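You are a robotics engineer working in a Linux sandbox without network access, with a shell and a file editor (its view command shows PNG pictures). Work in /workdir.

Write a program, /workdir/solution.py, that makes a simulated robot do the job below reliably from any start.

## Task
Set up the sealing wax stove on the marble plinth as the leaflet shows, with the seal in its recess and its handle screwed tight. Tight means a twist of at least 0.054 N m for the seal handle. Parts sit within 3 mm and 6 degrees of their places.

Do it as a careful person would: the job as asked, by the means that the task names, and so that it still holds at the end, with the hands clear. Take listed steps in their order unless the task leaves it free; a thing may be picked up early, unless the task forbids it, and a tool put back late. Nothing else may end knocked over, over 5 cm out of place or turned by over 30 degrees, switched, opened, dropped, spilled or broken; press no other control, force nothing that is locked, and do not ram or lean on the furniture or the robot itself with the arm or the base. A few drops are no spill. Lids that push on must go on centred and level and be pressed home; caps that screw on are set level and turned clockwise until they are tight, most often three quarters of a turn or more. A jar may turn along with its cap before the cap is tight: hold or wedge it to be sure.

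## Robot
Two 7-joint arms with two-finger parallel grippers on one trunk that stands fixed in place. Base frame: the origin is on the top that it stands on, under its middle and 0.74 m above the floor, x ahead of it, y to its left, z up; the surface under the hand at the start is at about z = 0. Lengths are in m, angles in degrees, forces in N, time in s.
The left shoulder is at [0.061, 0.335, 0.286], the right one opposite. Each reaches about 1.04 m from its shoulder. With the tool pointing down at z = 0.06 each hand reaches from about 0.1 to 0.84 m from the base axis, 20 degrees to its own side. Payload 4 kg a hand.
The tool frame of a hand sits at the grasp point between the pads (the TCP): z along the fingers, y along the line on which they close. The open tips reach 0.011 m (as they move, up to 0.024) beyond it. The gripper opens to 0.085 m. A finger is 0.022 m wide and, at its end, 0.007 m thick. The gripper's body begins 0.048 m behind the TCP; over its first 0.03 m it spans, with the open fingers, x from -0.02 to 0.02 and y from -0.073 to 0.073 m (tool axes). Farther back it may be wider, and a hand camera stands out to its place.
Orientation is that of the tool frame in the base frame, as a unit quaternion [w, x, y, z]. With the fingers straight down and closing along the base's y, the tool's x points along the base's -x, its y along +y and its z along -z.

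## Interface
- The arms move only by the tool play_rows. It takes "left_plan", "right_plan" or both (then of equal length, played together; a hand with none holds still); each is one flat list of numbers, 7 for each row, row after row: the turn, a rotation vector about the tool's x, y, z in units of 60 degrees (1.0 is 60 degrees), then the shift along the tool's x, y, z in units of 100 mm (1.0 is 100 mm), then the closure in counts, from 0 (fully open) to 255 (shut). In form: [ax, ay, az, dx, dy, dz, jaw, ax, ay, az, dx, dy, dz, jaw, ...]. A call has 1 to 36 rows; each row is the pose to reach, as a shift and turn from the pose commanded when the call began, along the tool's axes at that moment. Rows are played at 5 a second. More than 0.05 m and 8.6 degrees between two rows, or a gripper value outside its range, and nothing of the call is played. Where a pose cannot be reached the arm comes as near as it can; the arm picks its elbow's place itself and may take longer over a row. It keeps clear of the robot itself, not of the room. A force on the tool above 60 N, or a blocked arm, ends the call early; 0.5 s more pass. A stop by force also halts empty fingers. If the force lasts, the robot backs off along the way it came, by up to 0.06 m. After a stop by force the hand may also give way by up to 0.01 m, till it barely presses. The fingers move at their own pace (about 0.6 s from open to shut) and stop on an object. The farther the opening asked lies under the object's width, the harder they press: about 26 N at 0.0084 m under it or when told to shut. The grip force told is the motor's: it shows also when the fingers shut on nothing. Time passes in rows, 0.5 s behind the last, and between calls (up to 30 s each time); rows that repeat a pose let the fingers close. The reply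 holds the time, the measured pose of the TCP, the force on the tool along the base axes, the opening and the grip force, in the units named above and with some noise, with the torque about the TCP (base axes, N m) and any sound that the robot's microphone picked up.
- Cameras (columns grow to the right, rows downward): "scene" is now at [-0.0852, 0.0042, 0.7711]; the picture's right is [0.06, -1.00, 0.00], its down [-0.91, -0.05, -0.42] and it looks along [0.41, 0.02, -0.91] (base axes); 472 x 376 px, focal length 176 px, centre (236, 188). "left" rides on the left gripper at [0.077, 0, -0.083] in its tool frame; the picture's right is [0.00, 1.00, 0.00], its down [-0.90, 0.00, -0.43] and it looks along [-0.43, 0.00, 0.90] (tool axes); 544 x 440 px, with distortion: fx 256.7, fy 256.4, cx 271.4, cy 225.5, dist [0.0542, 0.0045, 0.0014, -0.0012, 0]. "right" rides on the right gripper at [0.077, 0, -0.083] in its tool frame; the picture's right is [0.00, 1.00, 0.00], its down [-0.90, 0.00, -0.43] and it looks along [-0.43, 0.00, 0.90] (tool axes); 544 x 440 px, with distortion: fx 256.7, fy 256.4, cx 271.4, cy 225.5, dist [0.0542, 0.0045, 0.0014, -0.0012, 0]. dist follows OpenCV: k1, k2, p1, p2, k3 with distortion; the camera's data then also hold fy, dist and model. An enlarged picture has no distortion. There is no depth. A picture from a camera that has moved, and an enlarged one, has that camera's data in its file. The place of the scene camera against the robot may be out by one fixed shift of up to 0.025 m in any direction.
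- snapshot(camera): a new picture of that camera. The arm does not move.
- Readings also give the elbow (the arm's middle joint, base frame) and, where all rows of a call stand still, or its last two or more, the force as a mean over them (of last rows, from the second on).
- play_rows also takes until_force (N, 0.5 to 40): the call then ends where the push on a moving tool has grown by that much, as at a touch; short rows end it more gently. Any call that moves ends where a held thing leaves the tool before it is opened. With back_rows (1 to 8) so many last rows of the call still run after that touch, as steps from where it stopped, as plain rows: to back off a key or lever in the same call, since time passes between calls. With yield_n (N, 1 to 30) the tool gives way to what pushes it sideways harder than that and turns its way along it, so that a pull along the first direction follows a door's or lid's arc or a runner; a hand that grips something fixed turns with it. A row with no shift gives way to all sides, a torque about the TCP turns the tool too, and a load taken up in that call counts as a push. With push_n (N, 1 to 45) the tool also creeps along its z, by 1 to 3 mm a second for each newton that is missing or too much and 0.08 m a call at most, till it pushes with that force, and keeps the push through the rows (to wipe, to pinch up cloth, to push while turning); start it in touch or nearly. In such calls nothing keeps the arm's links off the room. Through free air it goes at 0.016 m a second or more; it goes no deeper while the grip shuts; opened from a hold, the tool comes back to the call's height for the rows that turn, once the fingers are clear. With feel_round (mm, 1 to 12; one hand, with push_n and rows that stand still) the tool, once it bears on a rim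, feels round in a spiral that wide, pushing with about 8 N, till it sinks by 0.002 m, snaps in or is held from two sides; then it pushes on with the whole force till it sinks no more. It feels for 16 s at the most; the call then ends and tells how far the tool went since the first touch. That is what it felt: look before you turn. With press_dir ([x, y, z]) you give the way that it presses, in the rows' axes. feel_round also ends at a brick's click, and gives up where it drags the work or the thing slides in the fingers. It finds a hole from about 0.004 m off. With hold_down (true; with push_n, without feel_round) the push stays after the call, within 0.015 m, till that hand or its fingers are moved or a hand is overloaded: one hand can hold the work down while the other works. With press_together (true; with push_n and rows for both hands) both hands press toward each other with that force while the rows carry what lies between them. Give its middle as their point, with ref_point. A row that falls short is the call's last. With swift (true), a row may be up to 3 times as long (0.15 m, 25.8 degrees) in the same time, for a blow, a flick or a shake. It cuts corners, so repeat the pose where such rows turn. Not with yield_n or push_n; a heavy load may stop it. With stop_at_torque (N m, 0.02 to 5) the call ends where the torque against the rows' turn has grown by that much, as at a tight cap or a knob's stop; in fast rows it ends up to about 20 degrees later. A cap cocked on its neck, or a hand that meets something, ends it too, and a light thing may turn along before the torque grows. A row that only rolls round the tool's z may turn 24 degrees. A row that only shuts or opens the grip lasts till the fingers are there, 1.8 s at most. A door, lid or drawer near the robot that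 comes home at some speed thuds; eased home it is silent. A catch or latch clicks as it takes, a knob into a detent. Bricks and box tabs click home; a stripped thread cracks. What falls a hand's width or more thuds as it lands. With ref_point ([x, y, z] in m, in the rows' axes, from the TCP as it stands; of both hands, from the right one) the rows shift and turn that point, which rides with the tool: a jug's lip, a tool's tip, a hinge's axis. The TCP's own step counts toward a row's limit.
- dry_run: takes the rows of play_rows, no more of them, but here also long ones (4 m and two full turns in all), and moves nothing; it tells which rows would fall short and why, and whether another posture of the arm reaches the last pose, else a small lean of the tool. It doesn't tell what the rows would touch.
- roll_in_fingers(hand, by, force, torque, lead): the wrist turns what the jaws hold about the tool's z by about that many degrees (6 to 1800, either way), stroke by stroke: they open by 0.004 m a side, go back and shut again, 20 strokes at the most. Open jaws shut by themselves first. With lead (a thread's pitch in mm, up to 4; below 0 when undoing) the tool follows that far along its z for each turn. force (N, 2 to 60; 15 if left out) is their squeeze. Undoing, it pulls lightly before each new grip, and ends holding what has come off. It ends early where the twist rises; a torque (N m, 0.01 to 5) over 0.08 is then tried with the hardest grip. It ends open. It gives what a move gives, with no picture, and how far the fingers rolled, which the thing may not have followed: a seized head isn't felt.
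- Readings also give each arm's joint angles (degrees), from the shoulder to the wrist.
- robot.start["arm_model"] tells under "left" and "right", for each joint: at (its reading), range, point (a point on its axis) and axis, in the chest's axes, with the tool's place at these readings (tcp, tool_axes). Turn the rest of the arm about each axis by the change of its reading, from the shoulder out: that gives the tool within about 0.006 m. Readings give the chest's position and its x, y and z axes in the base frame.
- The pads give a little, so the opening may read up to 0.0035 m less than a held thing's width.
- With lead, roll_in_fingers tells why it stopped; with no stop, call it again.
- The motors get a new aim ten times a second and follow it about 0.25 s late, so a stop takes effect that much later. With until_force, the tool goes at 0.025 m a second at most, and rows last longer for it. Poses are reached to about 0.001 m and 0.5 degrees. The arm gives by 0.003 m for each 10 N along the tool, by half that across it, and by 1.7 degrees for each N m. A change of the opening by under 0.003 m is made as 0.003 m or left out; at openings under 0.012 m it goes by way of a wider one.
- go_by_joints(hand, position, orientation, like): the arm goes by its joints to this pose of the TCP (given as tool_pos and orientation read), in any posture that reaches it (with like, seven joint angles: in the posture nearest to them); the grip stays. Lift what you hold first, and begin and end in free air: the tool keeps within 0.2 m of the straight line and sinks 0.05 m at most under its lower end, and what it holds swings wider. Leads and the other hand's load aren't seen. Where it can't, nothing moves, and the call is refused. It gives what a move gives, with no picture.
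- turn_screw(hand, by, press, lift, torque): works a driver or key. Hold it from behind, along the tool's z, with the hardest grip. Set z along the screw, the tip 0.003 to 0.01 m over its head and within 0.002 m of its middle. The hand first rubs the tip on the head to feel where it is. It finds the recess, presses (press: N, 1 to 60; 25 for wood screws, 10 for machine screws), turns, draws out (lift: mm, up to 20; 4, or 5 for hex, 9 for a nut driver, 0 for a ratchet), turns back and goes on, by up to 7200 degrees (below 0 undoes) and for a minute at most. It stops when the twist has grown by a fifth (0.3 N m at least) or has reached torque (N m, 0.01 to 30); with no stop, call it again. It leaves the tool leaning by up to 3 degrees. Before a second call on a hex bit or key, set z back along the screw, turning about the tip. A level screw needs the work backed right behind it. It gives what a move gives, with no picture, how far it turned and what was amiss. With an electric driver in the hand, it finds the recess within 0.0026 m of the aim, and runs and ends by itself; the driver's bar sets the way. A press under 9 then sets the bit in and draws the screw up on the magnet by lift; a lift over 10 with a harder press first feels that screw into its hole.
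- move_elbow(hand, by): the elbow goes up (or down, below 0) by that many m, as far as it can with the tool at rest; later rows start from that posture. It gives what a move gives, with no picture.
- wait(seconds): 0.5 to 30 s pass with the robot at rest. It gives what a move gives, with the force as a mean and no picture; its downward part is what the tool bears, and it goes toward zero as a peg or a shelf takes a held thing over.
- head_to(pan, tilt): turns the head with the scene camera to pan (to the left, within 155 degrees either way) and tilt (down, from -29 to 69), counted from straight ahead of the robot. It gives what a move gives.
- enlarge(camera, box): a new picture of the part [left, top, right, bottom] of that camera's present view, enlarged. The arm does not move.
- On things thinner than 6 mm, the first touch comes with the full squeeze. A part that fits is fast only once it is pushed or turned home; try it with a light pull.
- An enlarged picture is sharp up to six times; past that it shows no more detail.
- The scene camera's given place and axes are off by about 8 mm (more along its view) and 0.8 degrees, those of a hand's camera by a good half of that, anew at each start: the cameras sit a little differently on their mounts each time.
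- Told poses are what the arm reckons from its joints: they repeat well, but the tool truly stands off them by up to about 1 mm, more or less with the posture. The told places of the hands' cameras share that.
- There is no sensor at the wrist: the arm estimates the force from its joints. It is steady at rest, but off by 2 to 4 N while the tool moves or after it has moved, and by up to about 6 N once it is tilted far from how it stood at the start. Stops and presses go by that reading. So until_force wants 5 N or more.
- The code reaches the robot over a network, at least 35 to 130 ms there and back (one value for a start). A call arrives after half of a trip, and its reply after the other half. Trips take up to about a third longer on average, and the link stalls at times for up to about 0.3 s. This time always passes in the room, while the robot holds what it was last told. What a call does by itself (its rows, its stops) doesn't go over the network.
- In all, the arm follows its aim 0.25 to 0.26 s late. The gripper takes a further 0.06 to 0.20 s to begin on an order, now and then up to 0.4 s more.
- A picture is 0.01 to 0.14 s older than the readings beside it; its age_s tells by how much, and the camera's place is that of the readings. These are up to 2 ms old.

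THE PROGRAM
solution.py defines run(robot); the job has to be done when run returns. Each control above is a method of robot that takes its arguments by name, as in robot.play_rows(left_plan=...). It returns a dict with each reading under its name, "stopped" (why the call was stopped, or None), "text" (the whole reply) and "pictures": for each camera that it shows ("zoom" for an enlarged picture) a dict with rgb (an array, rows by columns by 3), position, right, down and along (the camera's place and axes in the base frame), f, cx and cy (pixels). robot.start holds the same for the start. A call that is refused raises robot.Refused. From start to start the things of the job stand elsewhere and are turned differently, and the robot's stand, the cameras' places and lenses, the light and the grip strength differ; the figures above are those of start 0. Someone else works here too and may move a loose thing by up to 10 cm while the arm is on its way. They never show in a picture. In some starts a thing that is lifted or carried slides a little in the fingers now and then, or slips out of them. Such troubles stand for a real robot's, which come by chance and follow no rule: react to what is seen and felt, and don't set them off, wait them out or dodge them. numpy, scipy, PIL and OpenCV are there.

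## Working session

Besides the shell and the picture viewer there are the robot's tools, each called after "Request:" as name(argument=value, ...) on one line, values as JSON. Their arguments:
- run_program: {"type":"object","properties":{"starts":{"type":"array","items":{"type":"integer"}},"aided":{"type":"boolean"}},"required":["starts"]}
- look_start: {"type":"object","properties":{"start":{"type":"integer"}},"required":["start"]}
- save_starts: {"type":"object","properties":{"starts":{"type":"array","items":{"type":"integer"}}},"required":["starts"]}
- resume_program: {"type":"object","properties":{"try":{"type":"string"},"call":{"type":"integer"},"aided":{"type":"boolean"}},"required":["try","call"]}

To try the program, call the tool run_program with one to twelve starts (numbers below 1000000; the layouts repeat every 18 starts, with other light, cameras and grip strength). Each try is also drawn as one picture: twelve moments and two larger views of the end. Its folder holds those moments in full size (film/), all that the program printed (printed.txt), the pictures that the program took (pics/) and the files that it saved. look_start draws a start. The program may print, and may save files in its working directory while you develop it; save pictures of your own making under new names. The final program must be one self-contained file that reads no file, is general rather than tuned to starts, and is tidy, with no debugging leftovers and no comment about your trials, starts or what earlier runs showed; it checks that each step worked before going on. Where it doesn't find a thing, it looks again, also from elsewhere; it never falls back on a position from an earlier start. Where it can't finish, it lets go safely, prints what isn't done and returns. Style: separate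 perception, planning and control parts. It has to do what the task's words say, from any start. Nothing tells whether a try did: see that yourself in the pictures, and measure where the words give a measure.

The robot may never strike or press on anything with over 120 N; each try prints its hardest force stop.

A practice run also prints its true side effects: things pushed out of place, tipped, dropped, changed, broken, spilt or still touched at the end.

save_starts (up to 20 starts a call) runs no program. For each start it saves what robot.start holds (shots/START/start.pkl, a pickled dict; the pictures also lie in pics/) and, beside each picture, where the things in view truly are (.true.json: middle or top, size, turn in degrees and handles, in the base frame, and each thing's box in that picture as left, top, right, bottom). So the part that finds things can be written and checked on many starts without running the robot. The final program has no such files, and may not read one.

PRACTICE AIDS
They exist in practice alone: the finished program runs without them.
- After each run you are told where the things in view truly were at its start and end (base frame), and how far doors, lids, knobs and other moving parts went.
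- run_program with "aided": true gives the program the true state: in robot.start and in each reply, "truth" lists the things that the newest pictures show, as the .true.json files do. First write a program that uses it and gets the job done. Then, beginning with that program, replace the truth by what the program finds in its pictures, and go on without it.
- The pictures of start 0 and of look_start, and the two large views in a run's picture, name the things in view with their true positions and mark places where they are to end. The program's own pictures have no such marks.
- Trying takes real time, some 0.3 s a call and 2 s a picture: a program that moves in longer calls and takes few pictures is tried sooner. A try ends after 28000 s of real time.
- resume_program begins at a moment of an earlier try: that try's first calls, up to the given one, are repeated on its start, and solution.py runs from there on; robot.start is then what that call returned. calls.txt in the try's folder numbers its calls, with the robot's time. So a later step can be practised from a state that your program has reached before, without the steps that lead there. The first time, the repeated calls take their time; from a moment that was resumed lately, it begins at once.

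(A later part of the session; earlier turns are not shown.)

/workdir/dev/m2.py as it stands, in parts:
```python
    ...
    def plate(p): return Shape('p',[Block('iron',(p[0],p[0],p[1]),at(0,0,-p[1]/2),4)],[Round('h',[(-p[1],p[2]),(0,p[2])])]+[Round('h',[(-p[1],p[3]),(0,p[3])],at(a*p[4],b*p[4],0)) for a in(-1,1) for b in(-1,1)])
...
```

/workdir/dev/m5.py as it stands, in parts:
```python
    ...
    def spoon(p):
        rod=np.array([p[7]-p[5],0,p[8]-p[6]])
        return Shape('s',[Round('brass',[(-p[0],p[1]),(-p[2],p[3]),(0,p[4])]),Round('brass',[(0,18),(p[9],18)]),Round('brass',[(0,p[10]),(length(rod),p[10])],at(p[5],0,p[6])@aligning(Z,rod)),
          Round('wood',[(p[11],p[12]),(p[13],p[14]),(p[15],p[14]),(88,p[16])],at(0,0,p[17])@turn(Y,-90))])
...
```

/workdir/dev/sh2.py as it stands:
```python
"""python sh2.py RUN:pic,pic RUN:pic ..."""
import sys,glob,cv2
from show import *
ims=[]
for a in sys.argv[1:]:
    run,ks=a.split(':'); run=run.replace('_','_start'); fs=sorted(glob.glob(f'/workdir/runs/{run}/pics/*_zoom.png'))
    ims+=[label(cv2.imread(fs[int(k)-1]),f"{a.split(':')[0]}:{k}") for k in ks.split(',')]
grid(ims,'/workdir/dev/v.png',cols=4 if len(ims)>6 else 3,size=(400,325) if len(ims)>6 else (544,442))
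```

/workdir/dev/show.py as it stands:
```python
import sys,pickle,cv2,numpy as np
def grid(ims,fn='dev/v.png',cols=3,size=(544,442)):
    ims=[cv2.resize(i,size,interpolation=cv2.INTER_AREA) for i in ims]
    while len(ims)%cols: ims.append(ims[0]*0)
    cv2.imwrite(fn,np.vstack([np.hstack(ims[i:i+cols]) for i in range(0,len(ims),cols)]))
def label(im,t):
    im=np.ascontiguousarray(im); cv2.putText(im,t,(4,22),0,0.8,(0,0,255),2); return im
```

View /workdir/runs/041_start207/film.png

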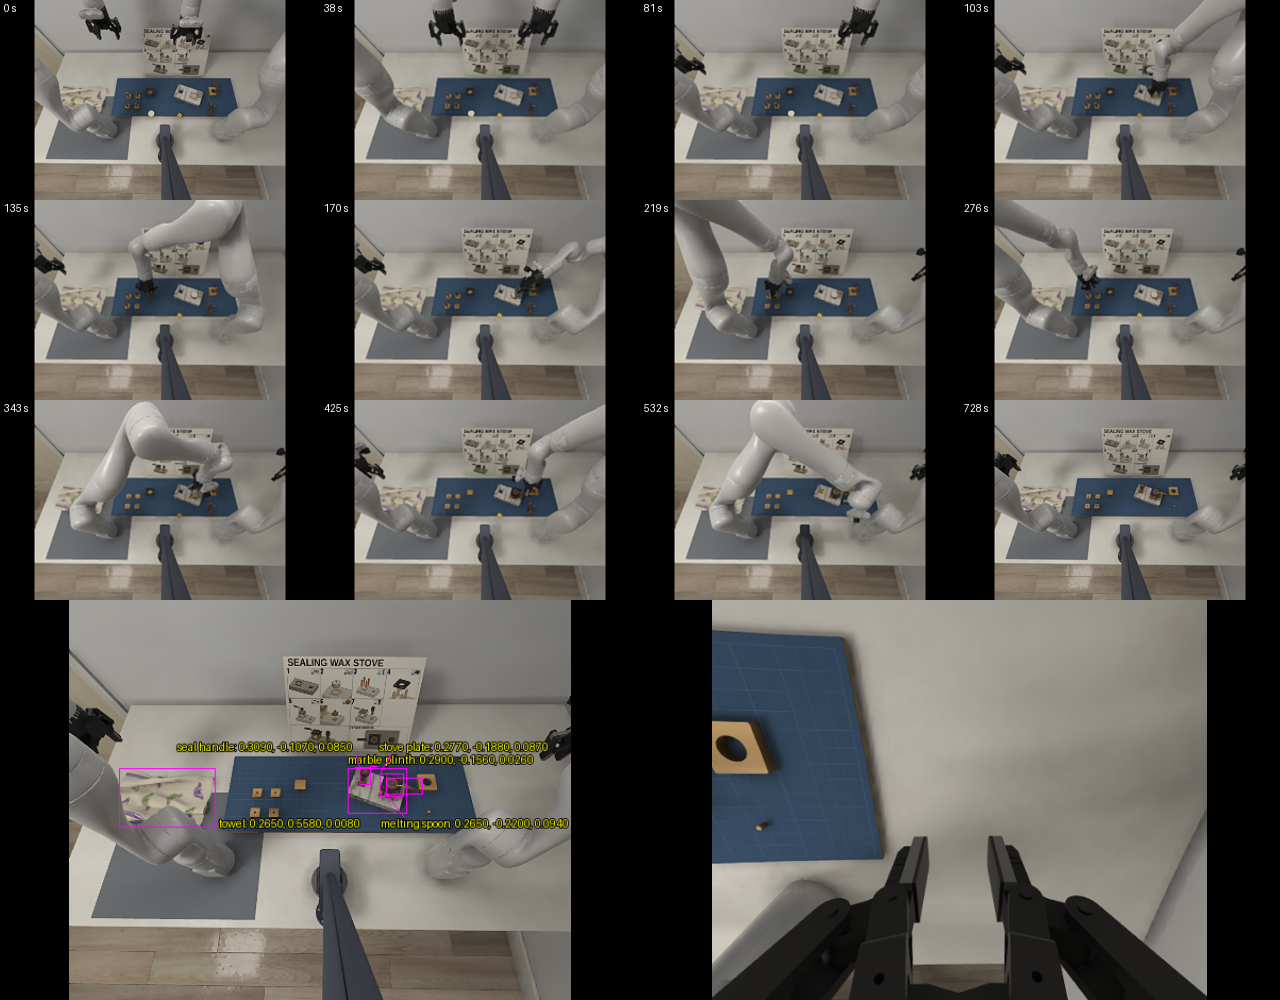

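View /workdir/runs/041_start212/film.png

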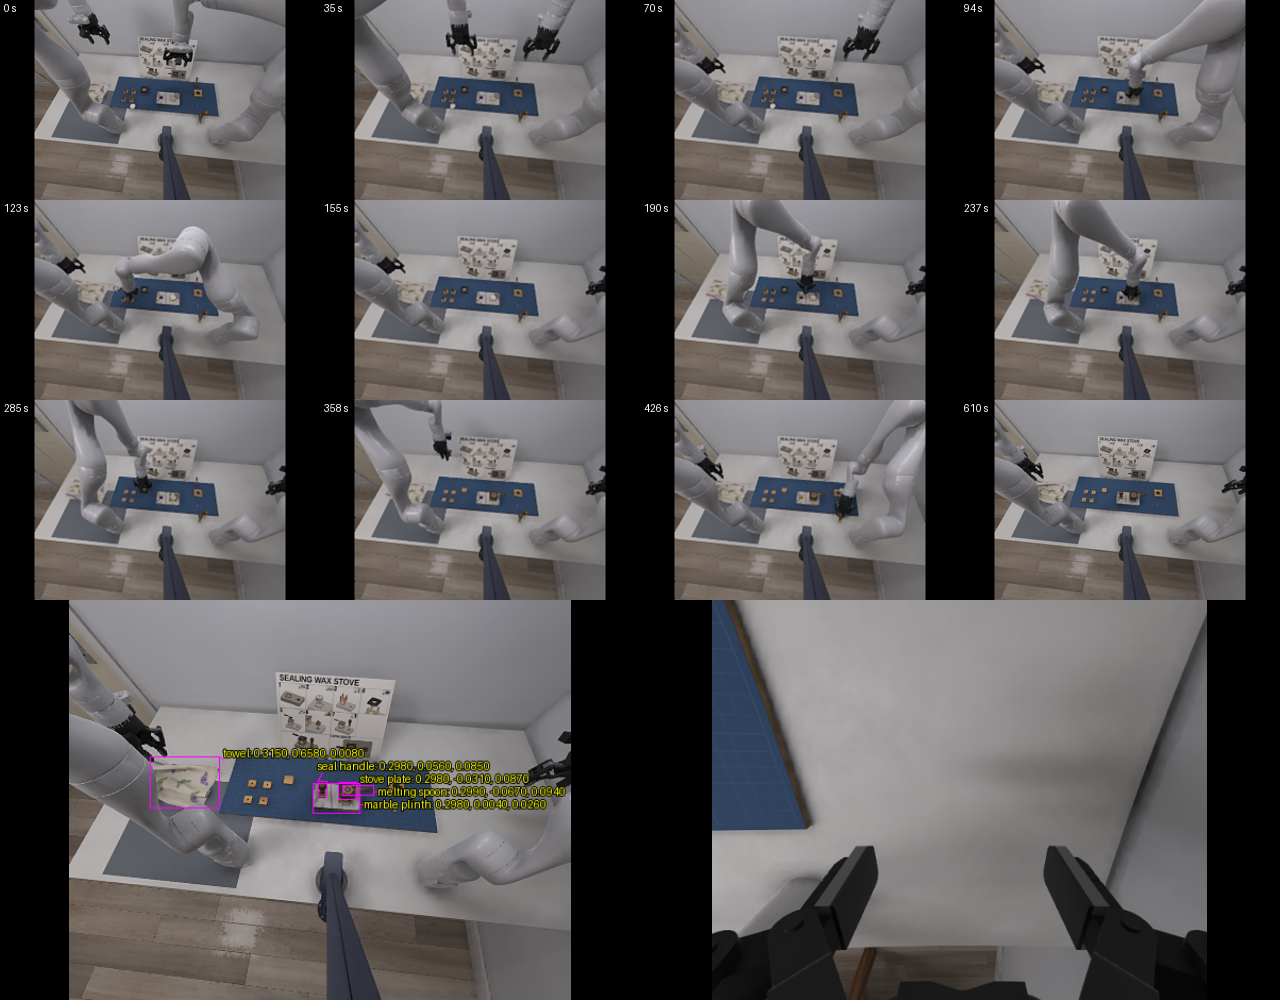

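```bash
cd /workdir/dev; python sh2.py 041_207:-3,-2,-1 041_212:-4,-3,-2; cd ..; python - <<'E'
import numpy as np
# plinth xy,turn | tea | 4 pillars | plate(xy,turn) | spoon(xy,turn) | head turn | handle xy   (from the run's report)
R={
207:((.29,-.156,69),(.278,-.189),[(.25,-.2),(.29,-.215),(.304,-.177),(.265,-.162)],(.277,-.188,-22),(.265,-.22,69),None,(.309,-.107)),
208:((.358,-.15,-20),(.325,-.139),[(.313,-.111),(.299,-.151),(.338,-.165),(.352,-.126)],(.325,-.139,-110),(.292,-.126,-20),-110,(.407,-.168)),
209:((.3,.035,-90),(.299,.07),[(.321,.091),(.279,.091),(.279,.049),(.321,.049)],(.3,.07,-90),(.301,.104,-91),0,(.3,-.017)),
210:((.327,-.201,-19),(.294,-.19),[(.281,-.163),(.267,-.202),(.308,-.216),(.321,-.176)],(.294,-.19,162),(.26,-.178,-19),72,(.376,-.218)),
211:((.383,-.13,-170),(.418,-.123),[(.441,-.14),(.435,-.099),(.393,-.106),(.4,-.148)],(.417,-.123,-170),(.45,-.117,-170),101,(.332,-.139)),
212:((.298,.004,91),(.298,-.031),[(.278,-.052),(.32,-.052),(.319,-.01),(.277,-.01)],(.298,-.031,-90),(.299,-.067,91),None,(.298,.056)),
213:((.275,-.066,162),(.309,-.077),[(.322,-.104),(.335,-.064),(.295,-.051),(.282,-.091)],(.308,-.077,-108),(.341,-.088,162),-17,(.226,-.05)),
214:((.38,-.207,149),(.41,-.224),[(.417,-.254),(.438,-.217),(.402,-.195),(.381,-.232)],(.41,-.225,-120),(.441,-.243,149),61,(.335,-.18)),
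215:((.303,-.198,-59),(.286,-.168),[(.293,-.139),(.257,-.16),(.278,-.197),(.314,-.175)],(.285,-.168,-150),(.268,-.137,-59),-59,(.33,-.243)),
216:((.335,.036,160),(.368,.025),[(.38,-.003),(.395,.036),(.356,.051),(.341,.012)],(.368,.024,-110),(.401,.012,160),72,(.286,.054)),
217:((.355,-.088,-19),(.322,-.076),[(.308,-.05),(.295,-.09),(.336,-.103),(.348,-.063)],(.322,-.076,-109),(.288,-.065,-19),-19,(.405,-.104)),
218:((.332,-.134,-166),(.366,-.125),[(.392,-.14),(.382,-.1),(.341,-.109),(.351,-.151)],(.366,-.124,-166),(.401,-.116,-165),104,(.282,-.146)),
}
for s,(P,tea,pil,pl,sp,ht,h) in R.items():
    a=np.radians(P[2]); M=np.array([[np.cos(a),np.sin(a)],[-np.sin(a),np.cos(a)]])
    L=lambda p:M@(np.array(p[:2])-P[:2])*1e3
    holes=np.array([(-35+i*21,j*21) for i in(-1,1) for j in(-1,1)])
    e=lambda p,q:np.linalg.norm(L(p)-q)
    w=lambda t,m:abs((t-P[2]+m/2)%m-m/2)
    print(s,'tea %.1f'%e(tea,(-35,0)),'pillars %.1f'%max(np.linalg.norm(holes-L(p),axis=1).min() for p in pil),'plate %.1f/%d deg'%(e(pl,(-35,0)),w(pl[2],90)),'spoon',L(sp).round(1),'%d deg'%w(sp[2],360),'handle %.1f'%e(h,(52,0)),'head deg',None if ht is None else w(ht,90))
E
for s in 207 208 209 210 211 212 213 214 215 216 217 218; do echo $s $(grep -c roll_in_fingers runs/041_start$s/calls.txt); cmp solution.py runs/041_start$s/solution.py; done; grep -n -i -B2 -A32 'roll_in_fingers' solution.py | head -120
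```

```text
207 tea 0.6 pillars 0.9 plate 0.8/1 deg spoon [-68.7   0.4] 0 deg handle 0.6 head deg None
208 tea 1.0 pillars 0.9 plate 1.0/0 deg spoon [-70.2  -0. ] 0 deg handle 0.3 head deg 0.0
209 tea 1.0 pillars 0.0 plate 0.0/0 deg spoon [-69.   1.] 1 deg handle 0.0 head deg 0.0
210 tea 0.4 pillars 1.1 plate 0.4/1 deg spoon [-70.8  -0.1] 0 deg handle 0.2 head deg 1.0
211 tea 1.1 pillars 1.2 plate 1.0/0 deg spoon [-68.2  -1.2] 0 deg handle 0.2 head deg 1.0
212 tea 0.6 pillars 0.4 plate 0.6/1 deg spoon [-71.    0.2] 0 deg handle 0.9 head deg None
213 tea 0.7 pillars 0.8 plate 0.3/0 deg spoon [-69.6   0.5] 0 deg handle 0.5 head deg 1.0
214 tea 1.0 pillars 1.5 plate 0.0/1 deg spoon [-70.8  -0.6] 0 deg handle 0.5 head deg 2.0
215 tea 1.0 pillars 1.2 plate 0.0/1 deg spoon [-70.3   1.4] 0 deg handle 0.5 head deg 0.0
216 tea 1.0 pillars 0.7 plate 0.1/0 deg spoon [-70.2  -0. ] 0 deg handle 0.3 head deg 2.0
217 tea 0.6 pillars 1.1 plate 0.6/0 deg spoon [-70.8  -0.1] 0 deg handle 1.2 head deg 0.0
218 tea 0.5 pillars 1.3 plate 1.5/0 deg spoon [-71.3  -0.8] 1 deg handle 0.7 head deg 0.0
207 2
208 2
209 2
210 2
211 2
212 2
213 2
214 2
215 2
216 2
217 2
218 2
1645-        """Screws what is between the fingers down its thread; tells whether the twist rose to the torque."""
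1646-        for _ in range(3):
1647:            if stopped := self.act("roll_in_fingers", hand=self.side, by=1800, lead=pitch, force=15, torque=torque):
1648-                return "twist" in stopped
1649-        return False
1650-
1651-    def set_jaws(self, opening):
1652-        self.opening = opening
1653-        self.act("play_rows", **self.rows([self.pose] * 2))
1654-        self.at_rest = True
1655-
1656-    def picture(self, box):
1657-        if not self.at_rest:
1658-            self.set_jaws(self.opening)
1659-        return self.call("enlarge", camera=self.side, box=[float(value) for value in box])["pictures"]["zoom"]
1660-
1661-    def view(self, box):
1662-        picture = self.picture(box)
1663-        return View(picture, self.camera, self.pose, self.gap)
1664-
1665-    def look(self, point, radius):
1666-        """An enlarged view of a ball about point; a wide one if that is out of sight."""
1667-        return self.view(self.camera.box(self.pose, point, radius) or WIDE_BOX)
1668-
1669-
1670-class Arms:
1671-    """Both arms in the scene. While one works, the other waits at its side of the table."""
1672-
1673-    def __init__(self, robot, scene):
1674-        readings = dict(robot.start)
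1675-        self.scene, self.by_side = scene, {side: Arm(robot, side, readings) for side in SHOULDERS}
1676-        self.working = "right"
1677-
1678-    def __iter__(self):
1679-        return iter(self.by_side.values())
```

View /workdir/dev/v.png

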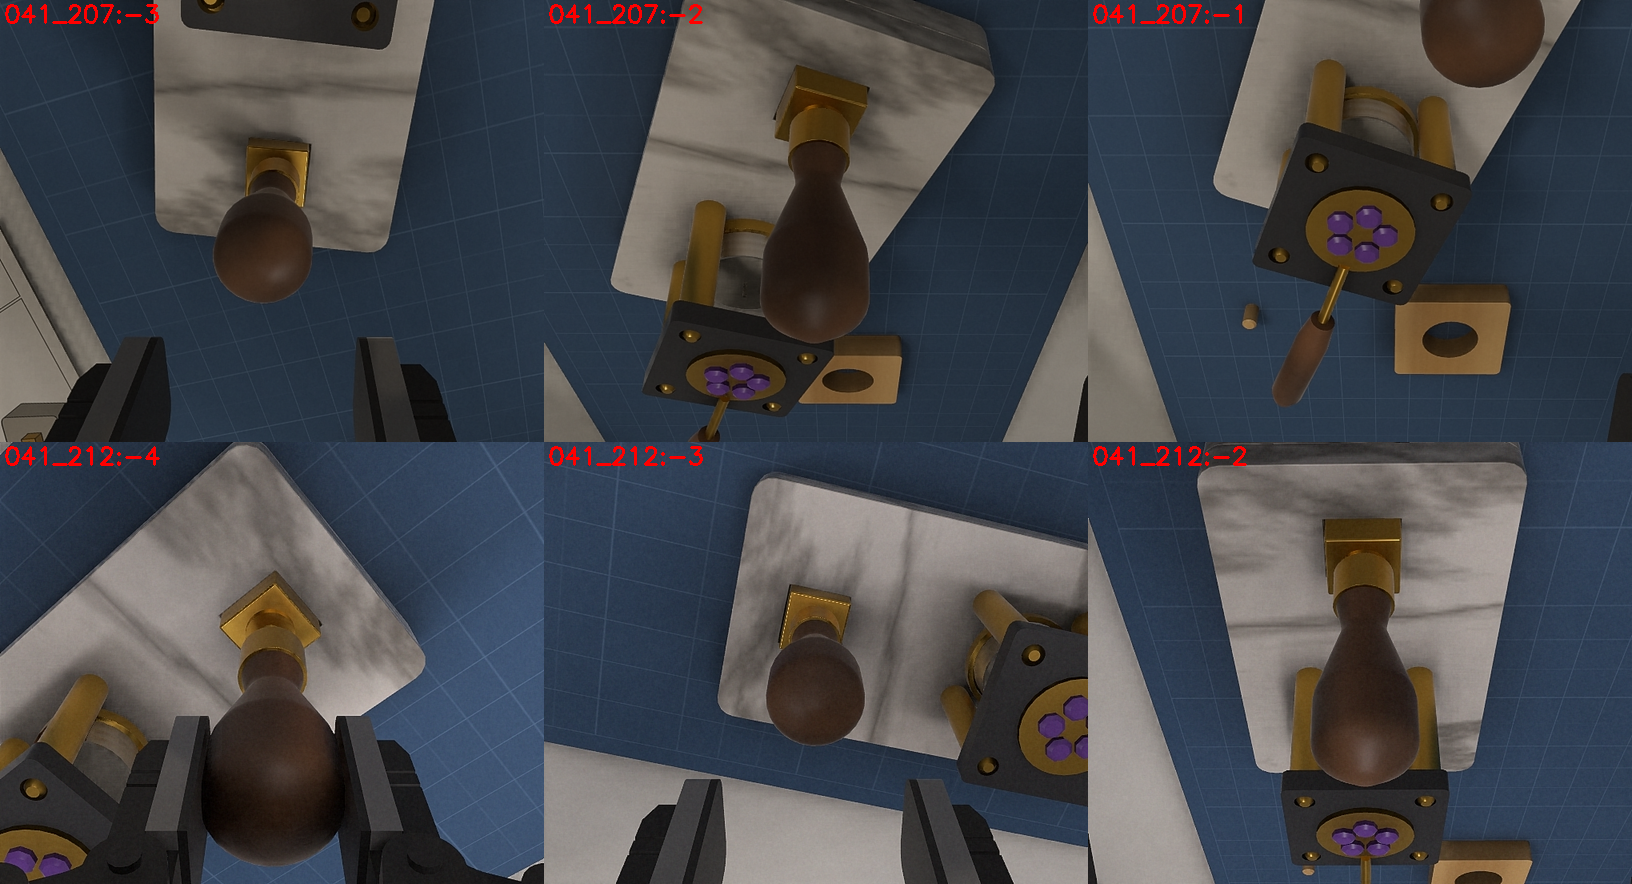

